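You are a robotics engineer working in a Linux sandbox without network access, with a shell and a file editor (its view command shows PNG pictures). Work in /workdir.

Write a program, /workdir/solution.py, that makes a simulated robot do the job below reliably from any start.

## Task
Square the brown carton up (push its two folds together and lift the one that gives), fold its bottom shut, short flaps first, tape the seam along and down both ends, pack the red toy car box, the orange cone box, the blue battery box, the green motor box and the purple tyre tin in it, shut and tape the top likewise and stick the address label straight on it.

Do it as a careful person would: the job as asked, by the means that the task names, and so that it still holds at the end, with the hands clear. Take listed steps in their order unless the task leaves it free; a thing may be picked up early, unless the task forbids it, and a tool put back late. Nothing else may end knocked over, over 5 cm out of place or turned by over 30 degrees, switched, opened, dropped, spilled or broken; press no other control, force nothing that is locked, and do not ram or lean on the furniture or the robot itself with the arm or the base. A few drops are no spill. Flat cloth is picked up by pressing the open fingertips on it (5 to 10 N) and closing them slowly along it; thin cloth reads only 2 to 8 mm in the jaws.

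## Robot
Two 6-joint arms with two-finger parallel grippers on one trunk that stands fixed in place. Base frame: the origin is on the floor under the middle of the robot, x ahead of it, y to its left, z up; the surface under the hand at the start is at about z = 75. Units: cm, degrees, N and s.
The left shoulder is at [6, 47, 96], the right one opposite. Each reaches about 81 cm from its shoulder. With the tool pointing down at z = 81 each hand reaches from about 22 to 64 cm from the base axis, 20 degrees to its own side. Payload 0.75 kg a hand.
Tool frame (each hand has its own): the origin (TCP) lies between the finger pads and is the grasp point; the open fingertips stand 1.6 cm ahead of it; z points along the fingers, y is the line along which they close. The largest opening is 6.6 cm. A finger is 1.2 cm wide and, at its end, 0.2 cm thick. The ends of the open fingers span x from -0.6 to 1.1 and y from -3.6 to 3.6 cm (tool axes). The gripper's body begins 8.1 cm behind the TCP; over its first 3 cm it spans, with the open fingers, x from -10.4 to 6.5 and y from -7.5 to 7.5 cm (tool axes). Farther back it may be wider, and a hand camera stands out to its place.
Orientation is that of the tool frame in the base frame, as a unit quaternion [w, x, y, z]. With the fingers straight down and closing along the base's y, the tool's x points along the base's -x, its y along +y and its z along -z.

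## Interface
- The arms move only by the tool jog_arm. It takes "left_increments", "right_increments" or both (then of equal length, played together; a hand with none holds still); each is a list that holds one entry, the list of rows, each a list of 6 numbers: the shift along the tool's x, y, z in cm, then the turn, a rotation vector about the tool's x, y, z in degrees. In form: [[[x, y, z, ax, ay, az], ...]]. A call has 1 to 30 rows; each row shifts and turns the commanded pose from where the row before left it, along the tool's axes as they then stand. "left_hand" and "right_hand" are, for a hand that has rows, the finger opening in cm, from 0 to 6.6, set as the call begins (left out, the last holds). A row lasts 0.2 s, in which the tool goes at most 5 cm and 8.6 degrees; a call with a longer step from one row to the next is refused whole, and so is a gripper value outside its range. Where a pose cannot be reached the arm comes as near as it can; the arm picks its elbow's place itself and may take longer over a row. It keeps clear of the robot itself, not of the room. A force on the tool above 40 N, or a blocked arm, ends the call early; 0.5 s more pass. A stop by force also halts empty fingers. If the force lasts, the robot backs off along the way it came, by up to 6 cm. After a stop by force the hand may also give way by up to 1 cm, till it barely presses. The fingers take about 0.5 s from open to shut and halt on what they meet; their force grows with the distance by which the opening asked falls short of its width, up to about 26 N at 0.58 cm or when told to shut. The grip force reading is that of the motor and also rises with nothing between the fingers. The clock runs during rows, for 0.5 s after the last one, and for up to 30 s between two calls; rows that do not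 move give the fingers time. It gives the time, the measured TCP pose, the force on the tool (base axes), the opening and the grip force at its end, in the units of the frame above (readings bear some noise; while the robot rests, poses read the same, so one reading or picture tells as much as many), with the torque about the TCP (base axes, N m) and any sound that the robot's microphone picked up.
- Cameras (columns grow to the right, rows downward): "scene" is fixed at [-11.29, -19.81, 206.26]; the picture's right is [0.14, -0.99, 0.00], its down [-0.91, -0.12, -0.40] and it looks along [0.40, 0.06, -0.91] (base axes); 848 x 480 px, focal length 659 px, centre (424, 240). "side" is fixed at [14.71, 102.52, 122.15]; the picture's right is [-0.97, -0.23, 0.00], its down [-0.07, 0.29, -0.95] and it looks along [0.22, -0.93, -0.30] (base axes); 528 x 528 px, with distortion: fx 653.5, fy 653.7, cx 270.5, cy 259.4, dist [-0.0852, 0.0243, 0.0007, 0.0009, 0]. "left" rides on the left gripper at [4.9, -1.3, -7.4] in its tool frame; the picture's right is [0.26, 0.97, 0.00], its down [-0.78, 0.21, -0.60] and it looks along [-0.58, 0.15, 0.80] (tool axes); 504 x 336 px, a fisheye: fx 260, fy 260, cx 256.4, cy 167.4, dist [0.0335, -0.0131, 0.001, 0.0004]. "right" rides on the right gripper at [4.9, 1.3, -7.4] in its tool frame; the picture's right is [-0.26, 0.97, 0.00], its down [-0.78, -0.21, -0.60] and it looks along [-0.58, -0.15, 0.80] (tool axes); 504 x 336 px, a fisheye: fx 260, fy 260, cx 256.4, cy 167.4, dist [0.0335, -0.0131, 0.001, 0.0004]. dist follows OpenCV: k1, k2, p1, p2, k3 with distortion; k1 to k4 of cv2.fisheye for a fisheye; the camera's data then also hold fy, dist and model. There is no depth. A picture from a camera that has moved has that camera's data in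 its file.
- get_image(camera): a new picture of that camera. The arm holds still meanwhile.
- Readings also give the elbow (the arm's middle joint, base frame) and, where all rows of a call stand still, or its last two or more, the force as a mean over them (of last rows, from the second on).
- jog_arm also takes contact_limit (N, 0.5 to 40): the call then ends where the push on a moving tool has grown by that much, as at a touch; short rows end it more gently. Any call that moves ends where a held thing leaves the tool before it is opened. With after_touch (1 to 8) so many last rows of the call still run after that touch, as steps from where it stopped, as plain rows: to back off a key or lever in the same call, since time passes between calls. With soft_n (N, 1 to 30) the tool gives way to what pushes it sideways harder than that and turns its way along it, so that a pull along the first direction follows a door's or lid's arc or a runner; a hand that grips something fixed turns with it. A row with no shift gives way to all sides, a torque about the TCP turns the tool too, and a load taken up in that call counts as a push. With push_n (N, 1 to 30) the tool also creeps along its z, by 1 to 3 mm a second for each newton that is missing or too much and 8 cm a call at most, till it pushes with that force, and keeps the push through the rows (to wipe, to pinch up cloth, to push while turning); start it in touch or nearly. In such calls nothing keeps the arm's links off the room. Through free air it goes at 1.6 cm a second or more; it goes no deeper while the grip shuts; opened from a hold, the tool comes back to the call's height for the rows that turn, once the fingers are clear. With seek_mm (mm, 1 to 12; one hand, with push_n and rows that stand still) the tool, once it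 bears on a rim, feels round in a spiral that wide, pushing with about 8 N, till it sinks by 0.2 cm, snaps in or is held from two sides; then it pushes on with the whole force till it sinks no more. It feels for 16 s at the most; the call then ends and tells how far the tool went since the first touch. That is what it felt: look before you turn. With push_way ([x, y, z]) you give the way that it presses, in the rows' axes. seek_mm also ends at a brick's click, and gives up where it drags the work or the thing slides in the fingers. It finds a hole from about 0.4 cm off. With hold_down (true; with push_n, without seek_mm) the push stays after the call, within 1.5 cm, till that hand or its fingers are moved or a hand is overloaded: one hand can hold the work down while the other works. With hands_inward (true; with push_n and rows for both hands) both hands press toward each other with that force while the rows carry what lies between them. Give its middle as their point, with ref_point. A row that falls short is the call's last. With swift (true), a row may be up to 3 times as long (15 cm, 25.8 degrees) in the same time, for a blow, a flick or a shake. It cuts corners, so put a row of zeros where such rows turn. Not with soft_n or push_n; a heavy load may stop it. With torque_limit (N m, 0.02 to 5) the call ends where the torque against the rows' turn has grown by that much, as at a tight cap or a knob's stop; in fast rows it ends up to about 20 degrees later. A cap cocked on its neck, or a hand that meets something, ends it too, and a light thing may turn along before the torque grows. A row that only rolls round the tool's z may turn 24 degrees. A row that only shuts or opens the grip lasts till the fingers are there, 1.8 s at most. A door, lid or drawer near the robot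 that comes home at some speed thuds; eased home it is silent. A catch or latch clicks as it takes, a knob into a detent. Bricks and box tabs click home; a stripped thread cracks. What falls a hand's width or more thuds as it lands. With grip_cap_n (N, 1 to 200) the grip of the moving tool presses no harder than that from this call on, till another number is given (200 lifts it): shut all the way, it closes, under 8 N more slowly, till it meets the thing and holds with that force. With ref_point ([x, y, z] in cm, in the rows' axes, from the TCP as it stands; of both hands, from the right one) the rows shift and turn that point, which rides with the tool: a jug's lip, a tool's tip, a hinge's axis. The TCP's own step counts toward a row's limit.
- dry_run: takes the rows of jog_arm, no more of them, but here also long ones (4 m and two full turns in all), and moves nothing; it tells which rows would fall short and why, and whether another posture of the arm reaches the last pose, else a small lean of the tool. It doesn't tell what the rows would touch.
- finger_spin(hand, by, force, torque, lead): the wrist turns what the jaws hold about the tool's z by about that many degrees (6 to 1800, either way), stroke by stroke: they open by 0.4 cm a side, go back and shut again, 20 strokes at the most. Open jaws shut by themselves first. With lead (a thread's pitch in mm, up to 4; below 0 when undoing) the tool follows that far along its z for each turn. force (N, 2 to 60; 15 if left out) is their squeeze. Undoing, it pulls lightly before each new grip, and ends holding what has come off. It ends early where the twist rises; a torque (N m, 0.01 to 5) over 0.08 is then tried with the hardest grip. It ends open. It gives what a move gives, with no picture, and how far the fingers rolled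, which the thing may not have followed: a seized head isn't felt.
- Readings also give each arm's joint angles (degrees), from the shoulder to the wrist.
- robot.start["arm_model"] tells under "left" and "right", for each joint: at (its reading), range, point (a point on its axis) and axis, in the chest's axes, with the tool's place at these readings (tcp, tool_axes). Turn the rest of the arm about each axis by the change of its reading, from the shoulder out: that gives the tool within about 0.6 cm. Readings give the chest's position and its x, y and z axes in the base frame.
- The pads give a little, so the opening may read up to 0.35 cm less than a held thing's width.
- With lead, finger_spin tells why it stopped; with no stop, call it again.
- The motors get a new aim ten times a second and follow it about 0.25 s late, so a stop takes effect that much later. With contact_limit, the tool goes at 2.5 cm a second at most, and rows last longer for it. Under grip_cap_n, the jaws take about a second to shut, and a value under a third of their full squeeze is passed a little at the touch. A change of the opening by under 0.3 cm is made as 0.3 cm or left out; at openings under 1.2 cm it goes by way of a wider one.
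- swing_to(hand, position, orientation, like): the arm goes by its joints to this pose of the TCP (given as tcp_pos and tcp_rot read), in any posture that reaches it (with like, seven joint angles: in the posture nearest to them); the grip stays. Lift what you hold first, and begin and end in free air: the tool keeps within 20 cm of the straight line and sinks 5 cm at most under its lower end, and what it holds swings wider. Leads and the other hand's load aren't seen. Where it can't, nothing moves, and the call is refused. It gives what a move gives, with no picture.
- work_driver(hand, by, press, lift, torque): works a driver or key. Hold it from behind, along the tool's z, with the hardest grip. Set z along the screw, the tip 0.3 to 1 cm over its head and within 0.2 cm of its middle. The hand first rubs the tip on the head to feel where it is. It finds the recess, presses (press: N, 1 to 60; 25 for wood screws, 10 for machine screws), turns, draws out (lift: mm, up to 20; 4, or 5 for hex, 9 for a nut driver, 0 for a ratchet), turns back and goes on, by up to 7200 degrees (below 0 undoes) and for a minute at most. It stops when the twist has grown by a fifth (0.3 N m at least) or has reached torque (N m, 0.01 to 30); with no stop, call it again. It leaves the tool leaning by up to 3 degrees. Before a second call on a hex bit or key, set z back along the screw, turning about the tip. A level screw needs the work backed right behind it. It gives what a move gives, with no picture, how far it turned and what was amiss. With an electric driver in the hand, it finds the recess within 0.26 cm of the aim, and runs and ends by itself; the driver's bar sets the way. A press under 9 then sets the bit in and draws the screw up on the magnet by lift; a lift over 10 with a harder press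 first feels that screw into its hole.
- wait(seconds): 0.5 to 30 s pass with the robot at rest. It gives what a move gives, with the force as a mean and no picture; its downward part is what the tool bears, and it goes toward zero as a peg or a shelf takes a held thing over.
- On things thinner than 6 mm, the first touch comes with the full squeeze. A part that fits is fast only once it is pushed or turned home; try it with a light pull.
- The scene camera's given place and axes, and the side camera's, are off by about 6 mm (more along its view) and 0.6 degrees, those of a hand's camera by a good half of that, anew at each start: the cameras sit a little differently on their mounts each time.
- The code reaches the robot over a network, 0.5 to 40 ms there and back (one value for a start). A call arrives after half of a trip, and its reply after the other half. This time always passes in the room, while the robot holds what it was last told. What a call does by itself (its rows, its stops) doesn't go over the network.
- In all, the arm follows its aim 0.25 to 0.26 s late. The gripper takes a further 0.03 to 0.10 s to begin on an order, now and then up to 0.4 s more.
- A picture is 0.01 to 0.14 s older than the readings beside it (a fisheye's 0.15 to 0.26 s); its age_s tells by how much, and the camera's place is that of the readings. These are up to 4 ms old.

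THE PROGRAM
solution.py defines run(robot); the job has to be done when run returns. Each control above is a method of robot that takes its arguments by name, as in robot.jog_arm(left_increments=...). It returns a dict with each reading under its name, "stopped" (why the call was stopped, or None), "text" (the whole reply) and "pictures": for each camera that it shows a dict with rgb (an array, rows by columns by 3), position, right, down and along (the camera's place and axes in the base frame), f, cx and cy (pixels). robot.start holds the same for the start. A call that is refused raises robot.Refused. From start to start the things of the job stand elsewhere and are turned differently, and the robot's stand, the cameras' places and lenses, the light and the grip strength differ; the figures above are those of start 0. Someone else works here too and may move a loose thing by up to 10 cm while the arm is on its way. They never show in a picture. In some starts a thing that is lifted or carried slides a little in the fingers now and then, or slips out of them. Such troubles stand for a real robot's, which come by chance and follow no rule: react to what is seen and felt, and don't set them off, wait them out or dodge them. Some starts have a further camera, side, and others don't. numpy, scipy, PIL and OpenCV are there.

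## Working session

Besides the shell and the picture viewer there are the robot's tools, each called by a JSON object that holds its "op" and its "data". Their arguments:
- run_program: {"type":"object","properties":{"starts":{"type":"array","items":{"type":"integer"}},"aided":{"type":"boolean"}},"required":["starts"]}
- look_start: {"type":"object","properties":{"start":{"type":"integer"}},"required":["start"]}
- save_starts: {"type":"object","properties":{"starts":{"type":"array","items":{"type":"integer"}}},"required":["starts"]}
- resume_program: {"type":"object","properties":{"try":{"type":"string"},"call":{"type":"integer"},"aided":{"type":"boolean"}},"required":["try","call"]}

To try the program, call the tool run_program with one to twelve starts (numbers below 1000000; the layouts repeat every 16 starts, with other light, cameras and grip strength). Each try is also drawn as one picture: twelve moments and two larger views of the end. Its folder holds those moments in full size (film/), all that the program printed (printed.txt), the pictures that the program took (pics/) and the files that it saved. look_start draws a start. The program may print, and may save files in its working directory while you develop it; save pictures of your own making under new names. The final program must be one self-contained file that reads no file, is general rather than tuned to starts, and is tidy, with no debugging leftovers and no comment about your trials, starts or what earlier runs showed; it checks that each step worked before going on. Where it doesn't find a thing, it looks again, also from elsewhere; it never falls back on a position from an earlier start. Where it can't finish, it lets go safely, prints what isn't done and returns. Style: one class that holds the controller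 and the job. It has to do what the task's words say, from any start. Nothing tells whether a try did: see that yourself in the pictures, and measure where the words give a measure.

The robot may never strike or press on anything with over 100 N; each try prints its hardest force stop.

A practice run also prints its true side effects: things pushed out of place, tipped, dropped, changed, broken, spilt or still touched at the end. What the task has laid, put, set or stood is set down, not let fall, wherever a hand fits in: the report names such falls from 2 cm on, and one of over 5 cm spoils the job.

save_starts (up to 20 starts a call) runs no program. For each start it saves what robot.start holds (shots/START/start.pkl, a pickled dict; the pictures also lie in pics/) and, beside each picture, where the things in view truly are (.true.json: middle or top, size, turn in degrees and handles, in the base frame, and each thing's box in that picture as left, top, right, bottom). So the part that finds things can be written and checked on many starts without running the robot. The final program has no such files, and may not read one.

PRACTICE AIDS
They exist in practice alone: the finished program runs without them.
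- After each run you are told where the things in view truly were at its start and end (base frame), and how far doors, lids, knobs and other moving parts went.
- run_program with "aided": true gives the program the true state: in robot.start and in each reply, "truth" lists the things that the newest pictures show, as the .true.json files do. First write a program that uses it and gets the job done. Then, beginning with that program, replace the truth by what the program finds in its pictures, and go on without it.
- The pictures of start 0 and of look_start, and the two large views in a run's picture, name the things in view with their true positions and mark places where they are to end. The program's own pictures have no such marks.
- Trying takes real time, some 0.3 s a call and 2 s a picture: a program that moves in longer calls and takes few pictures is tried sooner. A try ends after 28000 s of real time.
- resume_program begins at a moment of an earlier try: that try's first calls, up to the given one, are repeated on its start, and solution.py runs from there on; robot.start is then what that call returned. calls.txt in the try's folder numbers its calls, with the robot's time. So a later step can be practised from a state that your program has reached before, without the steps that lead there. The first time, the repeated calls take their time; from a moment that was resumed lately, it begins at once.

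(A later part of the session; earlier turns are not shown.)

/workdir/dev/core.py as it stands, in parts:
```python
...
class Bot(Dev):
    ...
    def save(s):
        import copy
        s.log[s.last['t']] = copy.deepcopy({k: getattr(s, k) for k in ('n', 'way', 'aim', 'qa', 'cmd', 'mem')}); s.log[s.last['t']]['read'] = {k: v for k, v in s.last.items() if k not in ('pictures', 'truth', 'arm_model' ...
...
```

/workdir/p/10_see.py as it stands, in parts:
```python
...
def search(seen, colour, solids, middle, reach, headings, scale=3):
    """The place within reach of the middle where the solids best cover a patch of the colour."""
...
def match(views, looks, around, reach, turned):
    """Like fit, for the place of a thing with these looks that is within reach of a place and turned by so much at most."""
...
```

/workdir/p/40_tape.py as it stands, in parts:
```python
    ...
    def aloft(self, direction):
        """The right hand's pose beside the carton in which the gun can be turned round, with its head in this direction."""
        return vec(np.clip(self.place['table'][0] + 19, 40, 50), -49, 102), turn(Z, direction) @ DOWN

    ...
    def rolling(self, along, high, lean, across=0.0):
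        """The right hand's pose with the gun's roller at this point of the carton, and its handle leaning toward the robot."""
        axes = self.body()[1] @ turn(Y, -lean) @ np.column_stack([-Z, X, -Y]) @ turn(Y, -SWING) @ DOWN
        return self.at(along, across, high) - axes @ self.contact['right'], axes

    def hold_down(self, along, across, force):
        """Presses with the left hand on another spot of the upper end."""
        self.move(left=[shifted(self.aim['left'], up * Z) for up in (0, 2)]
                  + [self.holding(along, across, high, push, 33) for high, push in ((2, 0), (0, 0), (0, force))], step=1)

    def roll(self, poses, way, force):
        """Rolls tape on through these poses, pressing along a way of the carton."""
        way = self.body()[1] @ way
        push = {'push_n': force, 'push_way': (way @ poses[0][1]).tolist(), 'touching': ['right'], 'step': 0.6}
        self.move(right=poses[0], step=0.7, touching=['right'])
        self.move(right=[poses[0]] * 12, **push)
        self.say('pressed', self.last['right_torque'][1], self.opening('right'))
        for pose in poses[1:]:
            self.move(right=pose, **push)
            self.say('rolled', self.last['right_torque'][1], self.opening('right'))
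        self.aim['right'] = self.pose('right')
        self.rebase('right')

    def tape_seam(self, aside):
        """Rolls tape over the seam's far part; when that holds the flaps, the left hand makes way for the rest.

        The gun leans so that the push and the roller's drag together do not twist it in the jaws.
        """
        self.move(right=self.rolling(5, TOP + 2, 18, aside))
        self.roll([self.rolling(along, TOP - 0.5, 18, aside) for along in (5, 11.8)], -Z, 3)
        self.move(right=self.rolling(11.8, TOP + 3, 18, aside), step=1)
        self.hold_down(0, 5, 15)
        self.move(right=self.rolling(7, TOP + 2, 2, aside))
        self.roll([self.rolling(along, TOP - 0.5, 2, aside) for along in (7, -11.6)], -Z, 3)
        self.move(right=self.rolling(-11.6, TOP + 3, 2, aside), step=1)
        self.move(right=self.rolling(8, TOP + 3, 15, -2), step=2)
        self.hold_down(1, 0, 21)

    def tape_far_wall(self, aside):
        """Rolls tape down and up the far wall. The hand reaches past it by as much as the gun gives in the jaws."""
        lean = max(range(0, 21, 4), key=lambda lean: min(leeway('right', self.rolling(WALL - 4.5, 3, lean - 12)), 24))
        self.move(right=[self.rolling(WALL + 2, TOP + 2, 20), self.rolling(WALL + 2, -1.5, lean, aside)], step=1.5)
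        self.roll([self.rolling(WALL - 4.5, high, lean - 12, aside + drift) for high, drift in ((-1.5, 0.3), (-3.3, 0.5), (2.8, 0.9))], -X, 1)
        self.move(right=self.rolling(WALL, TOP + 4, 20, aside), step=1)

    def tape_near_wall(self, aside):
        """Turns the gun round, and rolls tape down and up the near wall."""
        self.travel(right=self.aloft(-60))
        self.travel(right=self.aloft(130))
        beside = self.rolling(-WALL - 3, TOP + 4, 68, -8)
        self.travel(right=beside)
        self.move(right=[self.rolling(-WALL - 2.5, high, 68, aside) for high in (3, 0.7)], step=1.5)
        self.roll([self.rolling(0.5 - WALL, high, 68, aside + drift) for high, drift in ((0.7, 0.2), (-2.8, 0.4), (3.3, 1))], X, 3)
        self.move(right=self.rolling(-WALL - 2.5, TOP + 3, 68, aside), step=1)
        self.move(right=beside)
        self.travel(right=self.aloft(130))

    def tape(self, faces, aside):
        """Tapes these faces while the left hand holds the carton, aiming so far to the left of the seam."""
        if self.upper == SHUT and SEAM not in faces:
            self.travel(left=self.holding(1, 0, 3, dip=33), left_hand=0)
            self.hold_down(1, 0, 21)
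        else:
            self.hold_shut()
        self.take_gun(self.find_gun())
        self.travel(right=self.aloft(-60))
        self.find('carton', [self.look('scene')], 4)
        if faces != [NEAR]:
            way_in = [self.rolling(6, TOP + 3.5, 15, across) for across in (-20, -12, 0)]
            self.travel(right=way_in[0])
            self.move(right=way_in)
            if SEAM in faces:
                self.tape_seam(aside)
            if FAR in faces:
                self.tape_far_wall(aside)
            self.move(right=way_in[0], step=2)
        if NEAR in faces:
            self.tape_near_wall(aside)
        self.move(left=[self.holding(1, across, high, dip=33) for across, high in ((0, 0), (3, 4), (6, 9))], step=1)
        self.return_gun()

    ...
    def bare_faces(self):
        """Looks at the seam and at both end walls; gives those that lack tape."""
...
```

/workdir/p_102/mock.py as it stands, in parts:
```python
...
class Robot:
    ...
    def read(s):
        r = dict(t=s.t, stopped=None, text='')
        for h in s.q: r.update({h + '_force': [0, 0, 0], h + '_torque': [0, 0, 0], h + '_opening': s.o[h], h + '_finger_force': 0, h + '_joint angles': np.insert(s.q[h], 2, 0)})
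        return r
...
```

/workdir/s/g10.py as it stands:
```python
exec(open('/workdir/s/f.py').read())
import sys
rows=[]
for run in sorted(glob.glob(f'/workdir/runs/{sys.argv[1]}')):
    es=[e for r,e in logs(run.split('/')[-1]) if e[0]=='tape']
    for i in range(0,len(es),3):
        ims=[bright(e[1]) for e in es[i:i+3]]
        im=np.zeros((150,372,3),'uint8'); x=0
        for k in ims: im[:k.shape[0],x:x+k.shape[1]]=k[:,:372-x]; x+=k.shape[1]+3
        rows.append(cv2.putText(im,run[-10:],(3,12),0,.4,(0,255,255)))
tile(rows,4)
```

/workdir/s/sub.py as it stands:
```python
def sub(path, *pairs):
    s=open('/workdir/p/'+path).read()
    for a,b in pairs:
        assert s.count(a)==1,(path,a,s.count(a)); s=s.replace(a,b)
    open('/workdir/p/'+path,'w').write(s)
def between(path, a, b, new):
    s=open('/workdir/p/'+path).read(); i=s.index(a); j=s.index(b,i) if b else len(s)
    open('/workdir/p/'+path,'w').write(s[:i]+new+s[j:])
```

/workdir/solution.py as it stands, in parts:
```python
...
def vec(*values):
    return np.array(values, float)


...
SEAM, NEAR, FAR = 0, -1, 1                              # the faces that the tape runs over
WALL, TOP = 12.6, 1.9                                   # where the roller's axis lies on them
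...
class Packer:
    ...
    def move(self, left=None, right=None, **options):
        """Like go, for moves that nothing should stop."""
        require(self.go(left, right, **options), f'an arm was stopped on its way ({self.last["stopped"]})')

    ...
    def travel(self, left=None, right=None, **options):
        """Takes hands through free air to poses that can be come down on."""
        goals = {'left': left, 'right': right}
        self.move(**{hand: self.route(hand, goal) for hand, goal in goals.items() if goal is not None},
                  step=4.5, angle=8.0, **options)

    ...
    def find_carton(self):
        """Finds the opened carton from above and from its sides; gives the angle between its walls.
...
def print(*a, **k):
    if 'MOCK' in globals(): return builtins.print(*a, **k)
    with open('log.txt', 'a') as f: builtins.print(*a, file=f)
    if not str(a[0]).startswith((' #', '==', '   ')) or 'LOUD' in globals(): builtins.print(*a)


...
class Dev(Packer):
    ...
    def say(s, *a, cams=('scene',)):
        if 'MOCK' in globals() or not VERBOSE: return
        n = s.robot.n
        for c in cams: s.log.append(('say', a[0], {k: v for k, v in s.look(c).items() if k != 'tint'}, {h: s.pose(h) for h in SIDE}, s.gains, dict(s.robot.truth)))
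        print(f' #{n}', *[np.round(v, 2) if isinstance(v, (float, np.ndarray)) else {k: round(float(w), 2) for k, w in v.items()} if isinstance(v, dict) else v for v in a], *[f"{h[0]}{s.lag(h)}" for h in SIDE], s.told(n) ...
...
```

View /workdir/v/a.png

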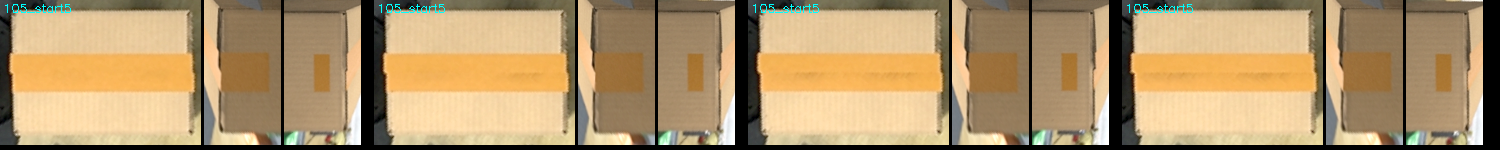

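```bash
cd /workdir && cat p/x x/push.py | head -40; cat > /tmp/e.py <<'EOF'
exec(open('s/sub.py').read())
between('40_tape.py', '    def tape_near_wall(self, aside):', '    def tape(self, faces, aside):', '''    def tape_near_wall(self, aside):
        """Turns the gun round, and rolls tape down and up the near wall. As the gun gives, its roller sinks."""
        self.travel(right=self.aloft(-60))
        self.travel(right=self.aloft(130))
        beside = self.rolling(-WALL - 3, TOP + 4, 68, -8)
        self.travel(right=beside)
        self.move(right=[self.rolling(-WALL - out, high, 73, aside) for out, high in ((2.5, 3), (2.5, 0.9), (0, 0.9))], step=1.5)
        self.roll([self.rolling(2.8 - WALL, high, 73, aside + drift) for high, drift in ((1.2, 0.8), (-0.7, 1), (5, 1.4))], X, 4)
        self.move(right=self.rolling(-WALL - 2.5, TOP + 4, 73, aside), step=1)
        self.move(right=beside)
        self.travel(right=self.aloft(130))

''')
sub('40_tape.py', ("self.say('pressed', self.last['right_torque'][1],", "self.say('pressed', vec(*self.last['right_force']), self.last['right_torque'][1],"),
("self.say('rolled', self.last['right_torque'][1],", "self.say('rolled', vec(*self.last['right_force']), self.last['right_torque'][1],"))
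EOF
python /tmp/e.py && p/b 4 && cat >> solution.py <<'EOF'
LAST = 4
def PATCH(s):
    s.index = 4
    s.tape([SEAM, NEAR, FAR], 0); s.find_carton(); print(s.bare_faces())
EOF
```

```text
#!/bin/bash
# x NAME [FROM CALL [STEP]] : build with an experiment appended
cd /workdir; n=$1; shift; p/b "$@"; cat x/$n.py >> solution.py
LOUD = 1
def roll(s, poses, way, n=3, still=10, step=1):
    way = s.body()[1] @ way
    s.move(right=poses[0], step=0.7, touching=['right']); s.say('  at', s.last['right_force'] @ way, s.last['right_torque'][1])
    s.move(right=[poses[0]] * still + poses[1:], step=step, touching=['right'], push_n=n, push_way=(way @ poses[0][1]).tolist())
    print('   ', s.last['text'][:s.last['text'].find('t:')][:300])
    s.say('  pushed', s.last['right_force'] @ way, s.last['right_torque'][1], s.opening('right'))
    s.aim['right'] = s.pose('right'); s.rebase('right')
    s.move(right=shifted(s.aim['right'], -4 * way), step=1); s.say('  off')
def exp(s):
    s.hold_shut(); s.take_gun()
    s.travel(right=s.aloft(-60)); s.find('carton', [s.look('scene')], 4)
    s.travel(right=s.rolling(4, TOP + 3.5, 18, across=-20))
    s.move(right=[s.rolling(5, TOP + 3, 18, across=across) for across in (-12, 0)])
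    roll(s, [s.rolling(along, TOP - 0.8, 18) for along in (5, 11.8)], -Z)
    s.hold_down(0, 5, 15)
    s.move(right=s.rolling(7.5, TOP + 2, 2))
    roll(s, [s.rolling(along, TOP - 0.8, 2) for along in (7, -11.8)], -Z)
    s.move(right=[s.rolling(along, TOP + 2, 10, across=-2) for along in (-10, 8)], step=2)
    s.hold_down(1, 0, 21)
    lean = max(range(0, 21, 4), key=lambda lean: min(leeway('right', s.rolling(WALL + 2, 0.8, lean)), 12))
    s.move(right=[s.rolling(WALL + 2, TOP + 2, 20), s.rolling(WALL + 2, -2, lean)], step=1.5)
    roll(s, [s.rolling(WALL - 5.5, high, lean - 12) for high in (-1.5, -4.3, 0.6)], -X, n=2, step=0.5)
    s.move(right=[s.rolling(WALL, TOP + 2.5, 20), s.rolling(4, TOP + 2.5, 15, across=-20)], step=2)
    s.travel(right=s.aloft(-60)); s.travel(right=s.aloft(130)); s.find('carton', [s.look('scene')], 4)
    aside = s.rolling(-WALL - 3, TOP + 4, 73, across=-8)
    s.travel(right=aside)
    s.move(right=[s.rolling(-WALL - 2.5, 2, 73, across=1.8), s.rolling(-WALL - 2.5, -0.5, 73, across=1.8)], step=1.5); s.say('near')
    roll(s, [s.rolling(-WALL + 2.8, high, 73, across=1.8) for high in (-0.5, -1, 4.3)], X, n=2, step=0.4)
    s.move(right=aside); s.travel(right=s.aloft(130))
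    s.move(left=[s.holding(1, 0, 0, dip=33), s.holding(1, 4, 5, dip=33)], step=1)
    s.return_gun(); s.find_carton(); print(s.bare_faces())
Dev.steps = lambda s: [('exp', lambda: exp(s))]
Dev.attempt = lambda s, what, step: step() or True
STEP = 0
```

{"op": "resume_program", "data": {"try": "102_start5", "call": 146, "aided": true}}

```text
start 5: the program ran to its end; ended at 464 s after 90 calls; force stops 0; side effects: none; picture: runs/106_start5/film.png
truly, at the start (base frame, cm): brown carton middle [46.0, -13.6, 75.2], turned -85.0 degrees; red toy car box middle [37.7, 19.3, 77.2], turned -90.0 degrees; brown carton inside top [41.5, -14.0, 82.8], turned -85.0 degrees; orange cone box middle [45.1, 19.7, 77.0], turned -90.0 degrees; blue battery box middle [52.0, 16.5, 77.2], turned -90.0 degrees; green motor box middle [46.1, 8.5, 76.9], turned -90.0 degrees; purple tyre tin middle [38.1, 8.1, 77.2], turned -90.0 degrees; address label middle [62.8, 7.4, 82.5], turned -91.0 degrees; grey order tray middle [44.5, 14.5, 75.6], turned -90.0 degrees; brown carton left bottom flap middle [37.2, -10.9, 75.8], turned to 0.0 degrees (shut 90.0, open 0.0); brown carton front bottom flap middle [37.1, -14.4, 75.2], turned to 0.0 degrees (shut 90.0, open 0.0); brown carton left wall middle [45.7, -10.1, 75.8], turned to 2.0 degrees (shut 90.0, open 0.0); brown carton back bottom flap middle [38.5, -29.3, 76.1], turned to 0.0 degrees (shut 90.0, open 0.0); label feeder middle [65.4, 7.3, 78.7], turned -91.0 degrees; brown carton right bottom flap middle [39.2, -32.8, 75.4], turned to -0.0 degrees (shut 90.0, open 0.0); brown carton back wall middle [47.3, -28.5, 76.1], turned to 178.0 degrees (shut 90.0, open 0.0)
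truly, at the end (base frame, cm): brown carton middle [44.8, -4.1, 87.6], turned 164.0 degrees; red toy car box middle [37.7, 19.3, 77.2], turned -90.0 degrees; brown carton inside top [42.7, -11.4, 92.1], turned 164.0 degrees; orange cone box middle [45.1, 19.7, 77.0], turned -90.0 degrees; blue battery box middle [52.0, 16.5, 77.2], turned -90.0 degrees; green motor box middle [46.1, 8.5, 76.9], turned -90.0 degrees; purple tyre tin middle [38.1, 8.1, 77.2], turned -90.0 degrees; address label middle [62.8, 7.4, 82.5], turned -91.0 degrees; brown carton right wall middle [31.8, -8.3, 87.6], turned to 89.2 degrees (shut 90.0, open 0.0); brown carton right bottom flap middle [35.5, -9.4, 92.3], turned to 90.0 degrees (shut 90.0, open 0.0); brown carton right top flap middle [31.8, -8.3, 79.2], turned to -0.0 degrees (shut 90.0, open 0.0); brown carton back bottom flap middle [41.4, -15.1, 92.7], turned to 89.7 degrees (shut 90.0, open 0.0); brown carton back wall middle [40.3, -18.8, 87.6], turned to 90.8 degrees (shut 90.0, open 0.0); brown carton front bottom flap middle [43.7, -7.7, 92.7], turned to 90.3 degrees (shut 90.0, open 0.0); brown carton back top flap middle [40.3, -18.8, 78.8], turned to -0.1 degrees (shut 90.0, open 0.0); brown carton left bottom flap middle [49.6, -13.4, 92.3], turned to 90.0 degrees (shut 90.0, open 0.0)
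truly, parts that move: brown carton left bottom flap turns from 90 (shut) to 0 (open) degrees: 0 at the start, 0 to 90.1 on the way, 90 at the end; brown carton front bottom flap turns from 90 (shut) to 0 (open) degrees: 0 at the start, 0 to 90.4 on the way, 90.3 at the end; brown carton left wall turns from 90 (shut) to 0 (open) degrees: 2 at the start, 2 to 89.3 on the way, 89.2 at the end; brown carton back bottom flap turns from 90 (shut) to 0 (open) degrees: 0 at the start, 0 to 90.3 on the way, 89.7 at the end; brown carton right bottom flap turns from 90 (shut) to 0 (open) degrees: -0 at the start, -0 to 90.1 on the way, 90 at the end; brown carton back wall turns from 90 (shut) to 0 (open) degrees: 178 at the start, 90.7 to 178 on the way, 90.8 at the end; brown carton back top flap turns from 90 (shut) to 0 (open) degrees: 1.5 at the start, -0.1 to 1.5 on the way, -0.1 at the end; brown carton front top flap turns from 90 (shut) to 0 (open) degrees: 0.8 at the start, 0.8 to 2.5 on the way, 2.5 at the end
from 102_start5/state_146.pkl
[-1]
ALL DONE
```

```bash
cd /workdir; cat > s/r <<'EOF'
#!/bin/bash
# r RUN PATTERN [n]: short log lines
grep -E "$2" runs/$1*/log.txt | sed -E 's/ [a-z][a-z]=[-0-9]*//g; s/ t90//; s/^runs.[0-9]*_start//; s/.log.txt//' | cut -c1-${4:-220} | head -${3:-40}
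EOF
chmod +x s/r; s/r 106 "pressed|rolled| tape "; python s/g10.py '106*'
```

```text
 #159 found tape gun [ 52.4 -45.9   0.9] 0.1 
 #174 pressed [4.  3.2 2.6] 0.01 2.21 l[-0.4  0.1 -0.7] r[0.2 0.5 0.8] C[42.6, -3.6, 87.6] 165.0 roller[4.3 0.7 1.9] lean [16.4  1. ] swing 36.9 off[ 0.1 -0.9  0.2]
 #176 rolled [-7.7 -2.3  3.2] -0.04 2.18 l[-0.4  0.1 -0.7] r[0.3 0.7 0.7] C[42.6, -3.6, 87.6] 165.0 roller[11.   0.1  2. ] lean [17.3 -0.5] swing 34.4 off[-0.3 -0.9 -0.6]
 #182 pressed [9.8 4.1 2.5] 0.41 2.18 l[-0.1  0.2 -0.7] r[0.  0.3 0.5] C[42.5, -3.6, 87.6] 165.0 roller[ 6.1 -0.1  1.9] lean [-0.2 -1.4] swing 34.7 off[-0.2 -0.9 -0.4]
 #185 rolled [ 7.   5.3 -1.5] 0.24 2.18 l[-0.1  0.2 -0.7] r[ 0.   0.2 -0.4] C[42.5, -3.6, 87.6] 165.0 roller[-12.4  -0.6   0.9] lean [ 0.1 -2.7] swing 34.3 off[-0.5 -0.7 -0.6]
 #192 pressed [11.5  0.4 -2.3] -0.86 2.55 l[-0.5  0.  -0.8] r[ 0.6 -0.8 -1.5] C[42.5, -3.6, 87.6] 165.0 roller[13.2 -0.6 -4.3] lean [ 2.5 -2.2] swing 35.4 off[-0.5  4.5  0. ]
 #194 rolled [13.6  0.1 -0.6] -0.73 2.55 l[-0.5  0.  -0.8] r[ 0.6 -0.8 -1.7] C[42.5, -3.6, 87.6] 165.0 roller[13.  -0.1 -6.2] lean [ 2.2 -1.5] swing 36.0 off[-0.4  4.3  0.2]
 #196 rolled [ 1.9 -3.4 -9.1] -1.18 2.6 l[-0.5  0.  -0.8] r[ 0.2 -0.7 -1.9] C[42.5, -3.6, 87.6] 165.0 roller[13.2 -0.  -0.2] lean [ 4.3 -2.4] swing 35.3 off[-0.5  4.8 -0.1]
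 #205 pressed [-6.4  5.  -8.4] 1.12 2.21 l[-0.6  0.1 -0.9] r[-0.7  0.6 -0.5] C[44.8, -4.0, 87.6] 164.0 roller[-10.4  -0.   -0.5] lean [69.  -1.1] swing 34.7 off[-1.2 -1.  -0.6]
 #207 rolled [-7.   3.   0.1] 1.13 2.21 l[-0.6  0.1 -0.9] r[-0.8  0.6  0.1] C[44.8, -4.0, 87.6] 164.0 roller[-10.3  -0.   -1.6] lean [70.1 -1.7] swing 34.3 off[-1.3 -0.9 -0.7]
 #209 rolled [  0.    0.4 -10.3] 0.18 2.21 l[-0.6  0.1 -0.9] r[ 0.9 -0.5  0.2] C[44.8, -4.1, 87.6] 164.0 roller[-8.5 -0.3  4. ] lean [71.1 -3.6] swing 34.1 off[-1.3 -1.  -0.8]
 #228 tape 0.75 0.8 l[-0.   0.2 -0. ] r[-0.1  0.2  0.1]  
 #233 tape 0.64 0.66 l[ 0.1  0.2 -0.1] r[0.  0.1 0.2]  
 #236 tape 0.03 0.88 l[ 0.1  0.3 -0.1] r[-0.  -0.   0.1]  
```

View /workdir/v/a.png

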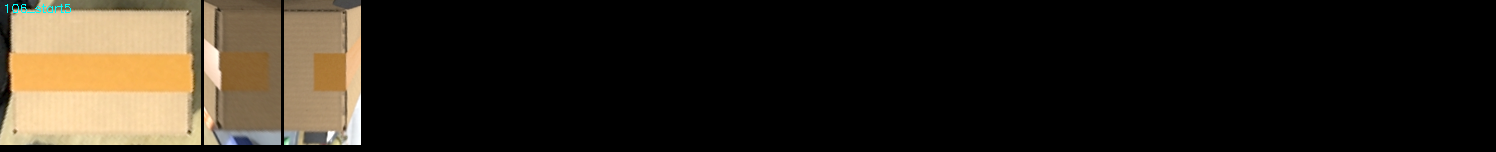

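```bash
cd /workdir && cat s/g7.py s/g10.py; ls runs/106_start5/ runs/106_start5/film | head -30; ls runs/106_start5/pics | tail -22
```

```text
exec(open('/workdir/s/f.py').read())
import sys
x0,y0,x1,y1=map(int,sys.argv[3].split(',')); k=float(sys.argv[4])
ims=[cv2.putText(cv2.resize(bright(e[2]['rgb'])[y0:y1,x0:x1],None,fx=k,fy=k,interpolation=cv2.INTER_CUBIC),e[1],(3,14),0,.5,(0,255,255)) for run,e in logs(sys.argv[1]) if e[0]=='say' and e[2]['name']==sys.argv[2]]
ims=[ims[int(i)] for i in sys.argv[5:]] or ims
tile(ims,max(1,1400//ims[0].shape[1]))
exec(open('/workdir/s/f.py').read())
import sys
rows=[]
for run in sorted(glob.glob(f'/workdir/runs/{sys.argv[1]}')):
    es=[e for r,e in logs(run.split('/')[-1]) if e[0]=='tape']
    for i in range(0,len(es),3):
        ims=[bright(e[1]) for e in es[i:i+3]]
        im=np.zeros((150,372,3),'uint8'); x=0
        for k in ims: im[:k.shape[0],x:x+k.shape[1]]=k[:,:372-x]; x+=k.shape[1]+3
        rows.append(cv2.putText(im,run[-10:],(3,12),0,.4,(0,255,255)))
tile(rows,4)
runs/106_start5/:
calls.txt
film
film.png
finds.pkl
log.txt
pics
printed.txt
solution.py

runs/106_start5/film:
00_280s.png
01_294s.png
02_304s.png
03_323s.png
04_336s.png
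05_355s.png
06_372s.png
07_395s.png
08_404s.png
09_430s.png
10_440s.png
11_464s.png
229_scene.json
229_scene.png
239_scene.json
239_scene.png
241_scene.json
241_scene.png
243_scene.json
243_scene.png
253_scene.json
253_scene.png
257_scene.json
257_scene.png
259_left.json
259_left.png
261_right.json
261_right.png
262_scene.json
262_scene.png
267_right.json
267_right.png
270_right.json
270_right.png
```

```bash
cd /workdir && cat > /tmp/e.py <<'EOF'
exec(open('s/sub.py').read())
between('40_tape.py', '    def tape_near_wall(self, aside):', '    def tape(self, faces, aside):', '''    def tape_near_wall(self, aside):
        """Turns the gun round and rolls tape down the near wall. The roller hangs lower than it is aimed."""
        self.travel(right=self.aloft(-60))
        self.travel(right=self.aloft(130))
        beside = self.rolling(-WALL - 3, TOP + 4, 69, -8)
        self.travel(right=beside)
        self.move(right=[self.rolling(-WALL - 2.5, high, 69, aside) for high in (3, 1.1)], step=1.5)
        self.roll([self.rolling(0.4 - WALL, high, 69, aside + 0.4) for high in (1.1, -2.7)], X, 5.5)
        self.move(right=[self.rolling(-WALL - 4, high, 69, aside) for high in (-1.5, TOP + 4)], step=1)
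        self.move(right=beside)
        self.travel(right=self.aloft(130))

''')
sub('40_tape.py', ("self.say('pressed', vec(*self.last['right_force']),", "self.say('pressed', vec(*self.last['left_force']), vec(*self.last['right_force']),"),
("        self.move(right=self.rolling(8, TOP + 3, 15, -2), step=2)\n        self.hold_down(1, 0, 21)", "        self.move(right=self.rolling(8, TOP + 3, 15, -2), step=2)\n        self.hold_down(1, 0, 31)"),
("left_hand=0)\n            self.hold_down(1, 0, 21)", "left_hand=0)\n            self.hold_down(1, 0, 31)"),
("(2.8, 0.9))], -X, 1)", "(2.8, 0.9))], -X, 2.5)"))
EOF
python /tmp/e.py && p/b 4 && cat >> solution.py <<'EOF'
LAST = 4
def PATCH(s):
    s.index = 4
    s.tape([SEAM, NEAR, FAR], 0); s.find_carton(); print(s.bare_faces())
EOF
```

```text
(no output)
```

{"op": "resume_program", "data": {"try": "102_start5", "call": 146, "aided": true}}

```text
start 5: the program crashed; ended at 364 s after 43 calls; force stops 1, the hardest at 41 N; side effects: parcel front bottom is still touched; parcel gun is still touched; parcel gun does not stay where it was left; picture: runs/107_start5/film.png
truly, at the start (base frame, cm): brown carton middle [46.0, -13.6, 75.2], turned -85.0 degrees; red toy car box middle [37.7, 19.3, 77.2], turned -90.0 degrees; brown carton inside top [41.5, -14.0, 82.8], turned -85.0 degrees; orange cone box middle [45.1, 19.7, 77.0], turned -90.0 degrees; blue battery box middle [52.0, 16.5, 77.2], turned -90.0 degrees; green motor box middle [46.1, 8.5, 76.9], turned -90.0 degrees; purple tyre tin middle [38.1, 8.1, 77.2], turned -90.0 degrees; address label middle [62.8, 7.4, 82.5], turned -91.0 degrees; grey order tray middle [44.5, 14.5, 75.6], turned -90.0 degrees; brown carton left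 bottom flap middle [37.2, -10.9, 75.8], turned to 0.0 degrees (shut 90.0, open 0.0); brown carton front bottom flap middle [37.1, -14.4, 75.2], turned to 0.0 degrees (shut 90.0, open 0.0); brown carton left wall middle [45.7, -10.1, 75.8], turned to 2.0 degrees (shut 90.0, open 0.0); brown carton back bottom flap middle [38.5, -29.3, 76.1], turned to 0.0 degrees (shut 90.0, open 0.0); label feeder middle [65.4, 7.3, 78.7], turned -91.0 degrees; brown carton right bottom flap middle [39.2, -32.8, 75.4], turned to -0.0 degrees (shut 90.0, open 0.0); brown carton back wall middle [47.3, -28.5, 76.1], turned to 178.0 degrees (shut 90.0, open 0.0)
truly, at the end (base frame, cm): brown carton middle [42.7, -3.6, 87.6], turned 165.0 degrees; red toy car box middle [37.7, 19.3, 77.2], turned -90.0 degrees; orange cone box middle [45.1, 19.7, 77.0], turned -90.0 degrees; blue battery box middle [52.0, 16.5, 77.2], turned -90.0 degrees; green motor box middle [46.1, 8.5, 76.9], turned -90.0 degrees; purple tyre tin middle [38.1, 8.1, 77.2], turned -90.0 degrees; address label middle [62.8, 7.4, 82.5], turned -91.0 degrees; brown carton front bottom flap middle [41.7, -7.3, 92.7], turned to 90.3 degrees (shut 90.0, open 0.0); brown carton back bottom flap middle [39.4, -14.7, 92.7], turned to 89.9 degrees (shut 90.0, open 0.0); brown carton right bottom flap middle [33.4, -9.1, 92.3], turned to 90.0 degrees (shut 90.0, open 0.0); brown carton left bottom flap middle [47.6, -12.9, 92.3], turned to 90.0 degrees (shut 90.0, open 0.0); red tape gun middle [47.9, -15.2, 112.1], turned -19.0 degrees; brown carton back wall middle [38.4, -18.3, 87.6], turned to 90.9 degrees (shut 90.0, open 0.0); brown carton right wall middle [29.7, -8.0, 87.6], turned to 89.1 degrees (shut 90.0, open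 0.0); brown carton front top flap middle [42.6, -3.7, 78.8], turned to 1.9 degrees (shut 90.0, open 0.0); brown carton back top flap middle [38.4, -18.3, 78.8], turned to 0.1 degrees (shut 90.0, open 0.0)
truly, parts that move: brown carton left bottom flap turns from 90 (shut) to 0 (open) degrees: 0 at the start, 0 to 90 on the way, 90 at the end; brown carton front bottom flap turns from 90 (shut) to 0 (open) degrees: 0 at the start, 0 to 90.3 on the way, 90.3 at the end; brown carton left wall turns from 90 (shut) to 0 (open) degrees: 2 at the start, 2 to 89.2 on the way, 89.1 at the end; brown carton back bottom flap turns from 90 (shut) to 0 (open) degrees: 0 at the start, 0 to 90.3 on the way, 89.9 at the end; brown carton right bottom flap turns from 90 (shut) to 0 (open) degrees: -0 at the start, -0 to 90 on the way, 90 at the end; brown carton back wall turns from 90 (shut) to 0 (open) degrees: 178 at the start, 90.8 to 178 on the way, 90.9 at the end; brown carton back top flap turns from 90 (shut) to 0 (open) degrees: 1.5 at the start, 0.1 to 1.5 on the way, 0.1 at the end; brown carton front top flap turns from 90 (shut) to 0 (open) degrees: 0.8 at the start, 0.8 to 2 on the way, 1.9 at the end
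from 102_start5/state_146.pkl
Traceback (most recent call last):
  File "solution.py", line 1771, in run
    if 'PATCH' in globals(): PATCH(d)
                             ~~~~~^^^
  File "solution.py", line 1786, in PATCH
    s.tape([SEAM, NEAR, FAR], 0); s.find_carton(); print(s.bare_faces())
    ~~~~~~^^^^^^^^^^^^^^^^^^^^^^
  File "solution.py", line 1402, in tape
    self.tape_seam(aside)
    ~~~~~~~~~~~~~~^^^^^^^
  File "solution.py", line 1366, in tape_seam
    self.hold_down(1, 0, 31)
    ~~~~~~~~~~~~~~^^^^^^^^^^
  File "solution.py", line 1337, in hold_down
    self.move(left=[shifted(self.aim['left'], up * Z) for up in (0, 2)]
    ~~~~~~~~~^^^^^^^^^^^^^^^^^^^^^^^^^^^^^^^^^^^^^^^^^^^^^^^^^^^^^^^^^^
  File "solution.py", line 591, in move
    require(self.go(left, right, **options), f'an arm was stopped on its way ({self.last["stopped"]})')
    ~~~~~~~^^^^^^^^^^^^^^^^^^^^^^^^^^^^^^^^^^^^^^^^^^^^^^^^^^^^^^^^^^^^^^^^^^^^^^^^^^^^^^^^^^^^^^^^^^^^
  File "solution.py", line 17, in require
    raise RuntimeError(complaint)
RuntimeError: an arm was stopped on its way (stopped in row 26 (left hand): the force on the tool passed its limit at 41 N (the readings are from after the stop); the commanded pose is now the measured one)
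```

```bash
cd /workdir; s/r 107 "pressed|rolled| tape " | tail -9
```

```text
 #159 found tape gun [ 52.4 -46.    0.9] 0.0 
 #174 pressed [ 0.4  0.4 27.2] [3.9 2.2 3.8] 0.14 2.21 l[-0.4  0.1 -0.7] r[0.2 0.5 0.8] C[42.5, -3.6, 87.6] 165.0 roller[4.3 0.2 2. ] lean [16.7 -0.1] swing 36.0 off[-0.1 -0.8 -0.3]
 #176 rolled [-7.2 -2.6  3. ] 0.0 2.21 l[-0.4  0.1 -0.7] r[0.1 0.9 0.7] C[42.5, -3.6, 87.6] 165.0 roller[10.9  0.5  1.9] lean [17.1  0.7] swing 35.4 off[-0.2 -0.8 -0.4]
 #182 pressed [-2.1  2.4 19.7] [9.7 3.9 2.5] 0.27 2.18 l[-0.2  0.1 -0.7] r[0.  0.5 0.5] C[42.5, -3.6, 87.6] 165.0 roller[6.1 0.4 1.9] lean [-0.1  0.5] swing 36.4 off[-0.  -0.8 -0. ]
 #185 rolled [ 6.4  5.2 -1.5] 0.21 2.18 l[-0.1  0.2 -0.7] r[-0.2  0.2 -0.4] C[42.5, -3.6, 87.6] 165.0 roller[-12.5  -0.3   0.9] lean [-0.3 -1.4] swing 35.8 off[-0.3 -0.7 -0.3]
```

```bash
cd /workdir && sed -i 's/self.hold_down(1, 0, 31)/self.hold_down(1, 0, 24)/; s/X, 5.5)/X, 5)/' p/40_tape.py && p/b 4 && cat >> solution.py <<'EOF'
LAST = 4
def PATCH(s):
    s.index = 4
    s.tape([SEAM, NEAR, FAR], 0); s.find_carton(); print(s.bare_faces())
EOF
```

```text
(no output)
```

{"op": "resume_program", "data": {"try": "102_start5", "call": 146, "aided": true}}

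```text
start 5: the program ran to its end; ended at 458 s after 87 calls; force stops 0; side effects: none; picture: runs/108_start5/film.png
truly, at the start (base frame, cm): brown carton middle [46.0, -13.6, 75.2], turned -85.0 degrees; red toy car box middle [37.7, 19.3, 77.2], turned -90.0 degrees; brown carton inside top [41.5, -14.0, 82.8], turned -85.0 degrees; orange cone box middle [45.1, 19.7, 77.0], turned -90.0 degrees; blue battery box middle [52.0, 16.5, 77.2], turned -90.0 degrees; green motor box middle [46.1, 8.5, 76.9], turned -90.0 degrees; purple tyre tin middle [38.1, 8.1, 77.2], turned -90.0 degrees; address label middle [62.8, 7.4, 82.5], turned -91.0 degrees; grey order tray middle [44.5, 14.5, 75.6], turned -90.0 degrees; brown carton left bottom flap middle [37.2, -10.9, 75.8], turned to 0.0 degrees (shut 90.0, open 0.0); brown carton front bottom flap middle [37.1, -14.4, 75.2], turned to 0.0 degrees (shut 90.0, open 0.0); brown carton left wall middle [45.7, -10.1, 75.8], turned to 2.0 degrees (shut 90.0, open 0.0); brown carton back bottom flap middle [38.5, -29.3, 76.1], turned to 0.0 degrees (shut 90.0, open 0.0); label feeder middle [65.4, 7.3, 78.7], turned -91.0 degrees; brown carton right bottom flap middle [39.2, -32.8, 75.4], turned to -0.0 degrees (shut 90.0, open 0.0); brown carton back wall middle [47.3, -28.5, 76.1], turned to 178.0 degrees (shut 90.0, open 0.0)
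truly, at the end (base frame, cm): brown carton middle [42.6, -3.5, 87.6], turned 165.0 degrees; red toy car box middle [37.7, 19.3, 77.2], turned -90.0 degrees; brown carton inside top [40.6, -10.9, 92.1], turned 165.0 degrees; orange cone box middle [45.1, 19.7, 77.0], turned -90.0 degrees; blue battery box middle [52.0, 16.5, 77.2], turned -90.0 degrees; green motor box middle [46.1, 8.5, 76.9], turned -90.0 degrees; purple tyre tin middle [38.1, 8.1, 77.2], turned -90.0 degrees; address label middle [62.8, 7.4, 82.5], turned -91.0 degrees; brown carton right wall middle [29.7, -7.9, 87.6], turned to 89.2 degrees (shut 90.0, open 0.0); brown carton right bottom flap middle [33.4, -9.0, 92.3], turned to 90.0 degrees (shut 90.0, open 0.0); brown carton right top flap middle [29.7, -7.9, 79.2], turned to -0.0 degrees (shut 90.0, open 0.0); brown carton back bottom flap middle [39.4, -14.6, 92.7], turned to 90.3 degrees (shut 90.0, open 0.0); brown carton back wall middle [38.4, -18.3, 87.6], turned to 90.8 degrees (shut 90.0, open 0.0); brown carton front bottom flap middle [41.6, -7.2, 92.7], turned to 90.3 degrees (shut 90.0, open 0.0); brown carton back top flap middle [38.4, -18.3, 78.8], turned to 0.2 degrees (shut 90.0, open 0.0); brown carton left bottom flap middle [47.6, -12.8, 92.3], turned to 90.0 degrees (shut 90.0, open 0.0)
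truly, parts that move: brown carton left bottom flap turns from 90 (shut) to 0 (open) degrees: 0 at the start, 0 to 90.1 on the way, 90 at the end; brown carton front bottom flap turns from 90 (shut) to 0 (open) degrees: 0 at the start, 0 to 90.4 on the way, 90.3 at the end; brown carton left wall turns from 90 (shut) to 0 (open) degrees: 2 at the start, 2 to 89.3 on the way, 89.2 at the end; brown carton back bottom flap turns from 90 (shut) to 0 (open) degrees: 0 at the start, 0 to 90.3 on the way, 90.3 at the end; brown carton right bottom flap turns from 90 (shut) to 0 (open) degrees: -0 at the start, -0 to 90.1 on the way, 90 at the end; brown carton back wall turns from 90 (shut) to 0 (open) degrees: 178 at the start, 90.7 to 178 on the way, 90.8 at the end; brown carton back top flap turns from 90 (shut) to 0 (open) degrees: 1.5 at the start, 0.2 to 1.5 on the way, 0.2 at the end; brown carton front top flap turns from 90 (shut) to 0 (open) degrees: 0.8 at the start, 0.8 to 2.7 on the way, 2 at the end
from 102_start5/state_146.pkl
[1, -1]
ALL DONE
```

```bash
cd /workdir; s/r 108 "pressed|rolled| tape " | tail -8
```

```text
 #192 pressed [ 0.4 -1.  31.5] [19.4  2.8 -2. ] -1.05 2.6 l[-0.6 -0.1 -0.7] r[ 0.2 -0.9 -2.3] C[42.5, -3.7, 87.6] 165.0 roller[13.2 -0.7 -5.4] lean [ 3.2 -2.6] swing 35.8 off[-0.6  4.9  0.3]
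 #194 rolled [13.8  1.  -1.9] -0.64 2.6 l[-0.6 -0.1 -0.7] r[ 0.3 -0.7 -1.6] C[42.5, -3.7, 87.6] 165.0 roller[13.1 -0.3 -6.4] lean [ 3.1 -2. ] swing 36.1 off[-0.6  4.8  0.3]
 #196 rolled [ 8.7 -1.8 -9. ] -1.63 2.68 l[-0.6 -0.1 -0.7] r[-0.3 -1.  -2.9] C[42.5, -3.7, 87.6] 165.0 roller[13.2 -0.3 -1.4] lean [ 6.5 -2.6] swing 36.0 off[-0.6  5.3  0.2]
 #205 pressed [ 1.2 -1.  31.8] [-6.3  7.6 -6.1] 0.68 2.34 l[-0.6 -0.  -0.8] r[ 0.   0.4 -0.4] C[42.6, -3.5, 87.6] 165.0 roller[-12.5   0.3  -2.6] lean [59.5 -0.7] swing 35.3 off[-1.1 -3.1  0.2]
 #207 rolled [-4.3  2.1 -0.1] 0.98 2.42 l[-0.6 -0.  -0.8] r[ 0.6  0.4 -0.3] C[42.6, -3.5, 87.6] 165.0 roller[-12.5   0.3  -6.8] lean [57.1 -0.7] swing 35.0 off[-1.  -3.8 -0. ]
 #226 tape 0.74 0.79 l[-0.1  0.1 -0.1] r[0.  0.3 0.1]  
 #230 tape -0.02 0.7 l[ 0.1  0.2 -0.1] r[0.2 0.1 0.2]  
 #233 tape -0.0 0.0 l[ 0.1  0.3 -0.1] r[-0.1  0.1  0.1]  
```

```bash
cd /workdir && python s/g10.py '108*'; python - <<'EOF'
from PIL import Image
im=Image.open('v/a.png').crop((0,0,372,150)).resize((744,300)); im.save('v/a.png')
EOF
python s/g7.py 108_start5 scene 300,150,520,380 2 >/dev/null; cp v/a.png v/b.png; python s/g10.py '108*'; python - <<'EOF'
from PIL import Image
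im=Image.open('v/a.png').crop((0,0,372,150)).resize((744,300)); im.save('v/a.png')
EOF
ls runs/108_start5/film
```

```text
00_280s.png
01_294s.png
02_304s.png
03_322s.png
04_336s.png
05_355s.png
06_371s.png
07_375s.png
08_402s.png
09_426s.png
10_440s.png
11_458s.png
```

View /workdir/v/a.png

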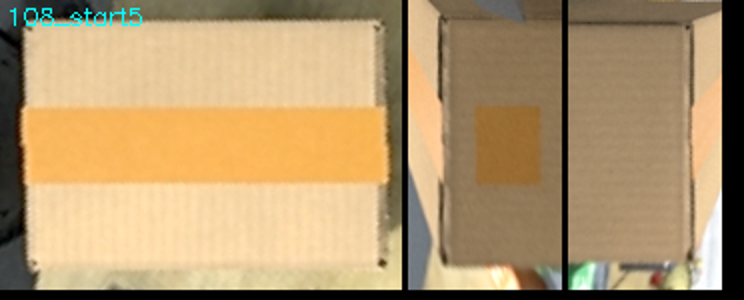

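```bash
cd /workdir && for f in runs/0[789]*/log.txt runs/10[0-3]*/log.txt; do python - $f <<'EOF'
import re,sys
out=[];tp=[]
for l in open(sys.argv[1]):
    m=re.search(r'roller\[\s*(\S+)\s+(\S+)\s+(\S+?)\s*\] lean \[\s*(\S+)\s+(\S+?)\s*\]',l)
    if m and -13.6<float(m[1])<-11 and float(m[3])<0.8 and float(m[4])>30: out.append(f"({m[1]},{m[2]},{m[3]}|{float(m[4]):.0f},{float(m[5]):.0f})")
    t=re.match(r' #\d+ tape (\S+) (\S+)',l)
    if t:
        tp.append(t[1]+'/'+t[2])
        if len(tp)==3:
            if out: print(sys.argv[1][5:-8],*out[:4],'->',tp[2])
            out=[];tp=[]
if out: print(sys.argv[1][5:-8],*out[:4],'-> ?')
EOF
done | cut -c1-170 | head -60; ls runs | sed -n 70,90p | tr '\n' ' '
```

```text
087_start1 (-12.9,0.4,-0.7|56,2) (-12.6,0.4,-5.2|56,2) -> ?
087_start2 (-12.9,-0.1,-3.4|50,1) (-12.9,-0.7,-7.9|49,-0) -> ?
087_start3 (-13.1,0.5,-0.|57,2) (-13.1,0.2,-4.8|56,1) -> ?
087_start4 (-12.5,0.1,-0.3|58,1) (-12.4,0.2,-4.7|58,1) -> ?
087_start5 (-12.5,0.8,-0.4|56,2) (-12.6,0.6,-4.8|56,2) -> ?
087_start6 (-12.7,0.3,-0.8|57,2) (-12.6,-0.1,-5.5|56,1) -> ?
087_start7 (-12.7,0.7,-1.|57,1) (-12.7,0.6,-5.8|56,1) -> ?
089_start0 (-12.1,0.4,-0.6|57,2) (-12.3,0.3,-5.5|56,2) -> -0.01/0.01
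089_start1 (-12.5,0.9,-0.5|57,3) (-12.6,0.9,-5.1|56,3) -> 1.0/1.01
089_start2 (-12.8,0.7,-0.4|57,3) (-12.8,0.7,-5.|56,3) -> ?
089_start3 (-13.1,0.5,-0.3|56,3) (-13.,-0.2,-4.8|56,1) -> 0.98/1.01
089_start4 (-12.5,0.4,-0.3|58,2) (-12.5,0.7,-4.4|58,2) -> -0.0/0.01
089_start4 (-12.5,0.5,0.1|58,2) (-12.5,0.5,-4.3|58,2) -> -0.01/0.0
089_start5 (-12.4,0.7,-0.2|58,3) (-12.4,0.4,-4.7|57,2) -> -0.01/0.0
089_start5 (-12.3,0.8,0.3|60,2) (-12.3,1.1,-3.9|60,3) -> 0.96/1.0
089_start6 (-12.7,0.2,-0.5|57,2) (-12.7,0.2,-5.1|56,1) -> -0.01/0.01
089_start6 (-12.7,0.6,-0.|57,3) (-12.7,0.,-4.9|56,1) -> -0.01/0.01
089_start7 (-12.7,1.4,-0.8|57,3) (-12.6,1.5,-5.|57,3) (-12.6,1.3,-0.5|57,3) (-12.6,1.3,-5.1|57,3) -> 0.85/0.89
095_start0 (-12.5,4.3,-1.7|49,18) (-12.5,4.6,-6.4|48,18) -> 0.7/0.73
095_start0 (-12.7,3.8,-2.9|48,15) (-12.4,3.1,-7.8|48,13) -> 0.84/0.85
095_start0 (-13.3,4.9,-2.7|46,20) (-13.1,4.6,-7.6|47,19) -> 0.86/0.9
100_start8 (-13.2,-1.2,-3.7|52,0) (-13.3,-1.3,-8.7|50,0) (-13.4,-3.5,-3.2|51,-8) (-13.5,-4.1,-8.9|49,-10) -> 0.68/0.71
100_start8 (-13.2,-1.2,-3.6|52,0) (-13.1,-1.4,-8.9|50,-1) -> 0.67/0.72
100_start8 (-13.4,-3.5,-3.3|51,-8) (-13.5,-4.1,-8.7|49,-10) -> 0.67/0.72
100_start8 (-13.3,-2.6,-4.|50,-5) (-13.4,-2.7,-9.|50,-5) -> 0.68/0.72
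101_start8 (-13.4,-0.,-2.8|59,2) (-13.3,-0.3,-3.|58,2) (-13.,-0.4,-3.2|58,1) (-13.,-1.4,-3.5|56,-2) -> ?
102_start0 (-12.1,-1.1,-3.6|53,-1) (-12.1,-1.6,-4.9|52,-2) (-12.,-1.8,-7.6|52,-3) (-12.2,-2.3,-0.1|50,-4) -> -0.0/0.01
102_start0 (-12.2,-1.,-3.5|53,-1) (-12.3,-2.6,-5.9|50,-6) (-12.5,-2.8,-8.8|49,-7) (-12.4,-3.2,0.2|47,-8) -> -0.01/0.01
102_start0 (-12.2,-1.1,-3.5|53,-1) (-12.7,-3.8,-7.6|44,-10) (-12.5,-3.6,-9.3|47,-11) (-12.5,-4.5,0.3|44,-12) -> -0.01/0.01
102_start0 (-12.1,-1.3,-3.4|54,-2) (-12.3,-1.8,-4.8|52,-3) (-12.1,-1.9,-7.6|52,-3) (-12.3,-2.,0.|51,-3) -> -0.0/0.01
102_start0 (-12.3,-1.6,-3.8|51,-3) (-12.5,-2.4,-6.6|47,-5) (-12.5,-2.4,-9.|47,-5) (-12.4,-2.9,-0.1|46,-6) -> -0.01/0.01
102_start0 (-12.1,-1.,-3.3|55,-1) (-12.5,-2.6,-7.8|46,-6) (-12.4,-2.1,-9.6|49,-6) (-12.6,-2.9,-0.1|45,-7) -> -0.0/0.01
102_start0 (-12.3,-1.6,-3.6|52,-3) (-12.2,-2.1,-5.|51,-3) (-12.2,-2.2,-7.7|51,-4) (-12.3,-2.,-0.1|50,-3) -> -0.01/0.01
102_start0 (-12.3,-0.8,-3.7|53,-1) (-12.2,-2.3,-6.3|49,-5) (-12.4,-2.3,-9.1|48,-6) (-12.4,-2.8,0.|47,-6) -> -0.01/0.01
102_start0 (-12.2,-1.2,-3.4|53,-2) (-12.6,-3.4,-7.6|45,-9) (-12.7,-3.,-9.4|47,-9) (-12.7,-4.,0.2|43,-11) -> -0.01/0.01
102_start0 (-12.4,4.4,-3.6|52,10) (-12.3,5.2,-4.4|51,12) (-12.3,5.4,-7.1|51,13) (-12.3,4.6,0.3|50,11) -> -0.0/0.01
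102_start0 (-12.3,-0.4,-3.3|55,1) (-12.4,-2.,-5.9|51,-4) (-12.4,-2.2,-8.9|50,-5) (-12.4,-2.9,0.3|49,-6) -> -0.01/0.01
102_start0 (-12.3,-1.8,-5.4|46,-3) -> -0.01/0.01
102_start1 (-12.4,-1.1,-4.1|54,-1) (-12.5,-1.3,-5.4|52,-2) (-12.3,-1.6,-7.9|53,-3) (-12.5,-2.2,-0.3|51,-4) -> -0.02/0.01
102_start2 (-12.8,-0.9,-3.6|55,0) (-12.8,-1.5,-4.4|53,-1) (-12.8,-1.5,-7.3|53,-1) (-12.8,-1.6,0.2|52,-1) -> -0.02/0.0
102_start2 (-12.9,-1.4,-4.|52,-1) (-13.,-2.9,-6.1|49,-5) (-13.1,-3.3,-9.1|48,-6) (-13.1,-3.5,-0.|48,-7) -> -0.01/0.01
102_start2 (-12.8,-1.4,-4.|53,-0) (-13.2,-4.2,-7.6|45,-10) (-13.1,-3.8,-9.5|48,-8) (-13.2,-4.6,-0.1|44,-11) -> -0.01/0.0
102_start2 (-12.9,-0.6,-3.4|55,1) (-12.8,-1.1,-4.|54,-0) (-12.8,-1.,-6.8|55,-0) -> ?
102_start4 (-12.5,5.7,-1.5|57,20) (-12.5,6.1,-2.|57,20) (-12.4,6.1,-5.|57,20) -> -0.01/0.01
102_start4 (-12.2,-0.7,-4.1|53,0) (-12.2,-0.9,-5.1|52,-0) (-12.2,-0.9,-7.9|52,-0) (-12.2,-1.2,-0.1|52,-1) -> 0.0/0.01
102_start5 (-12.4,-1.4,-4.|54,-2) (-12.6,-2.1,-5.|52,-4) (-12.6,-2.3,-7.8|52,-4) (-12.7,-2.3,-0.1|51,-5) -> -0.0/0.0
102_start5 (-12.4,-1.5,-4.|52,-3) (-12.6,-3.,-6.5|48,-7) (-12.8,-3.,-9.2|47,-7) (-12.6,-3.3,-0.|47,-8) -> -0.0/0.0
102_start5 (-12.4,-1.4,-3.7|54,-2) (-12.7,-2.6,-7.8|47,-5) (-12.6,-2.1,-9.9|49,-4) (-12.7,-2.9,-0.2|46,-6) -> -0.0/0.0
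102_start5 (-12.7,4.3,-4.|54,9) (-12.7,4.8,-4.6|53,11) (-12.6,5.2,-7.2|53,12) (-12.7,5.2,0.2|53,12) -> -0.0/0.0
102_start5 (-12.4,-1.2,-3.6|54,-1) (-12.8,-2.8,-7.8|46,-6) (-12.7,-2.4,-9.6|48,-6) (-12.8,-3.,-0.2|45,-7) -> -0.0/0.01
102_start5 (-12.6,-0.7,-4.2|53,1) (-12.5,-1.3,-5.2|52,-1) (-12.5,-1.1,-8.|52,0) (-12.4,-1.2,-0.4|52,-0) -> 0.0/0.0
102_start5 (-12.4,-1.8,-4.5|51,-3) (-12.6,-2.6,-7.|46,-5) (-12.7,-2.3,-9.1|48,-5) (-12.8,-2.8,-1.|45,-6) -> -0.0/0.0
102_start5 (-12.5,-1.2,-4.|53,-1) (-12.8,-2.9,-8.1|46,-6) (-12.6,-2.3,-9.7|49,-5) (-12.7,-3.3,-0.3|45,-7) -> 0.0/0.0
102_start5 (-12.5,-1.7,-4.4|52,-2) (-12.6,-2.2,-5.4|50,-4) (-12.6,-2.2,-8.2|50,-4) (-12.5,-2.1,-0.6|50,-4) -> -0.0/0.0
102_start6 (-12.6,-0.6,-4.1|52,1) (-12.7,-2.,-5.|51,-3) (-12.7,-2.5,-7.8|51,-5) (-12.7,-2.4,-0.1|51,-4) -> -0.01/-0.0
064_start5 064_start6 064_start7 065_start10 065_start11 065_start12 065_start13 065_start14 065_start15 065_start8 065_start9 066_start3 066_start8 067_start8 068_start8 069_start8 070_start8 071_start15 071_start2 072_start15 073_start0 
```

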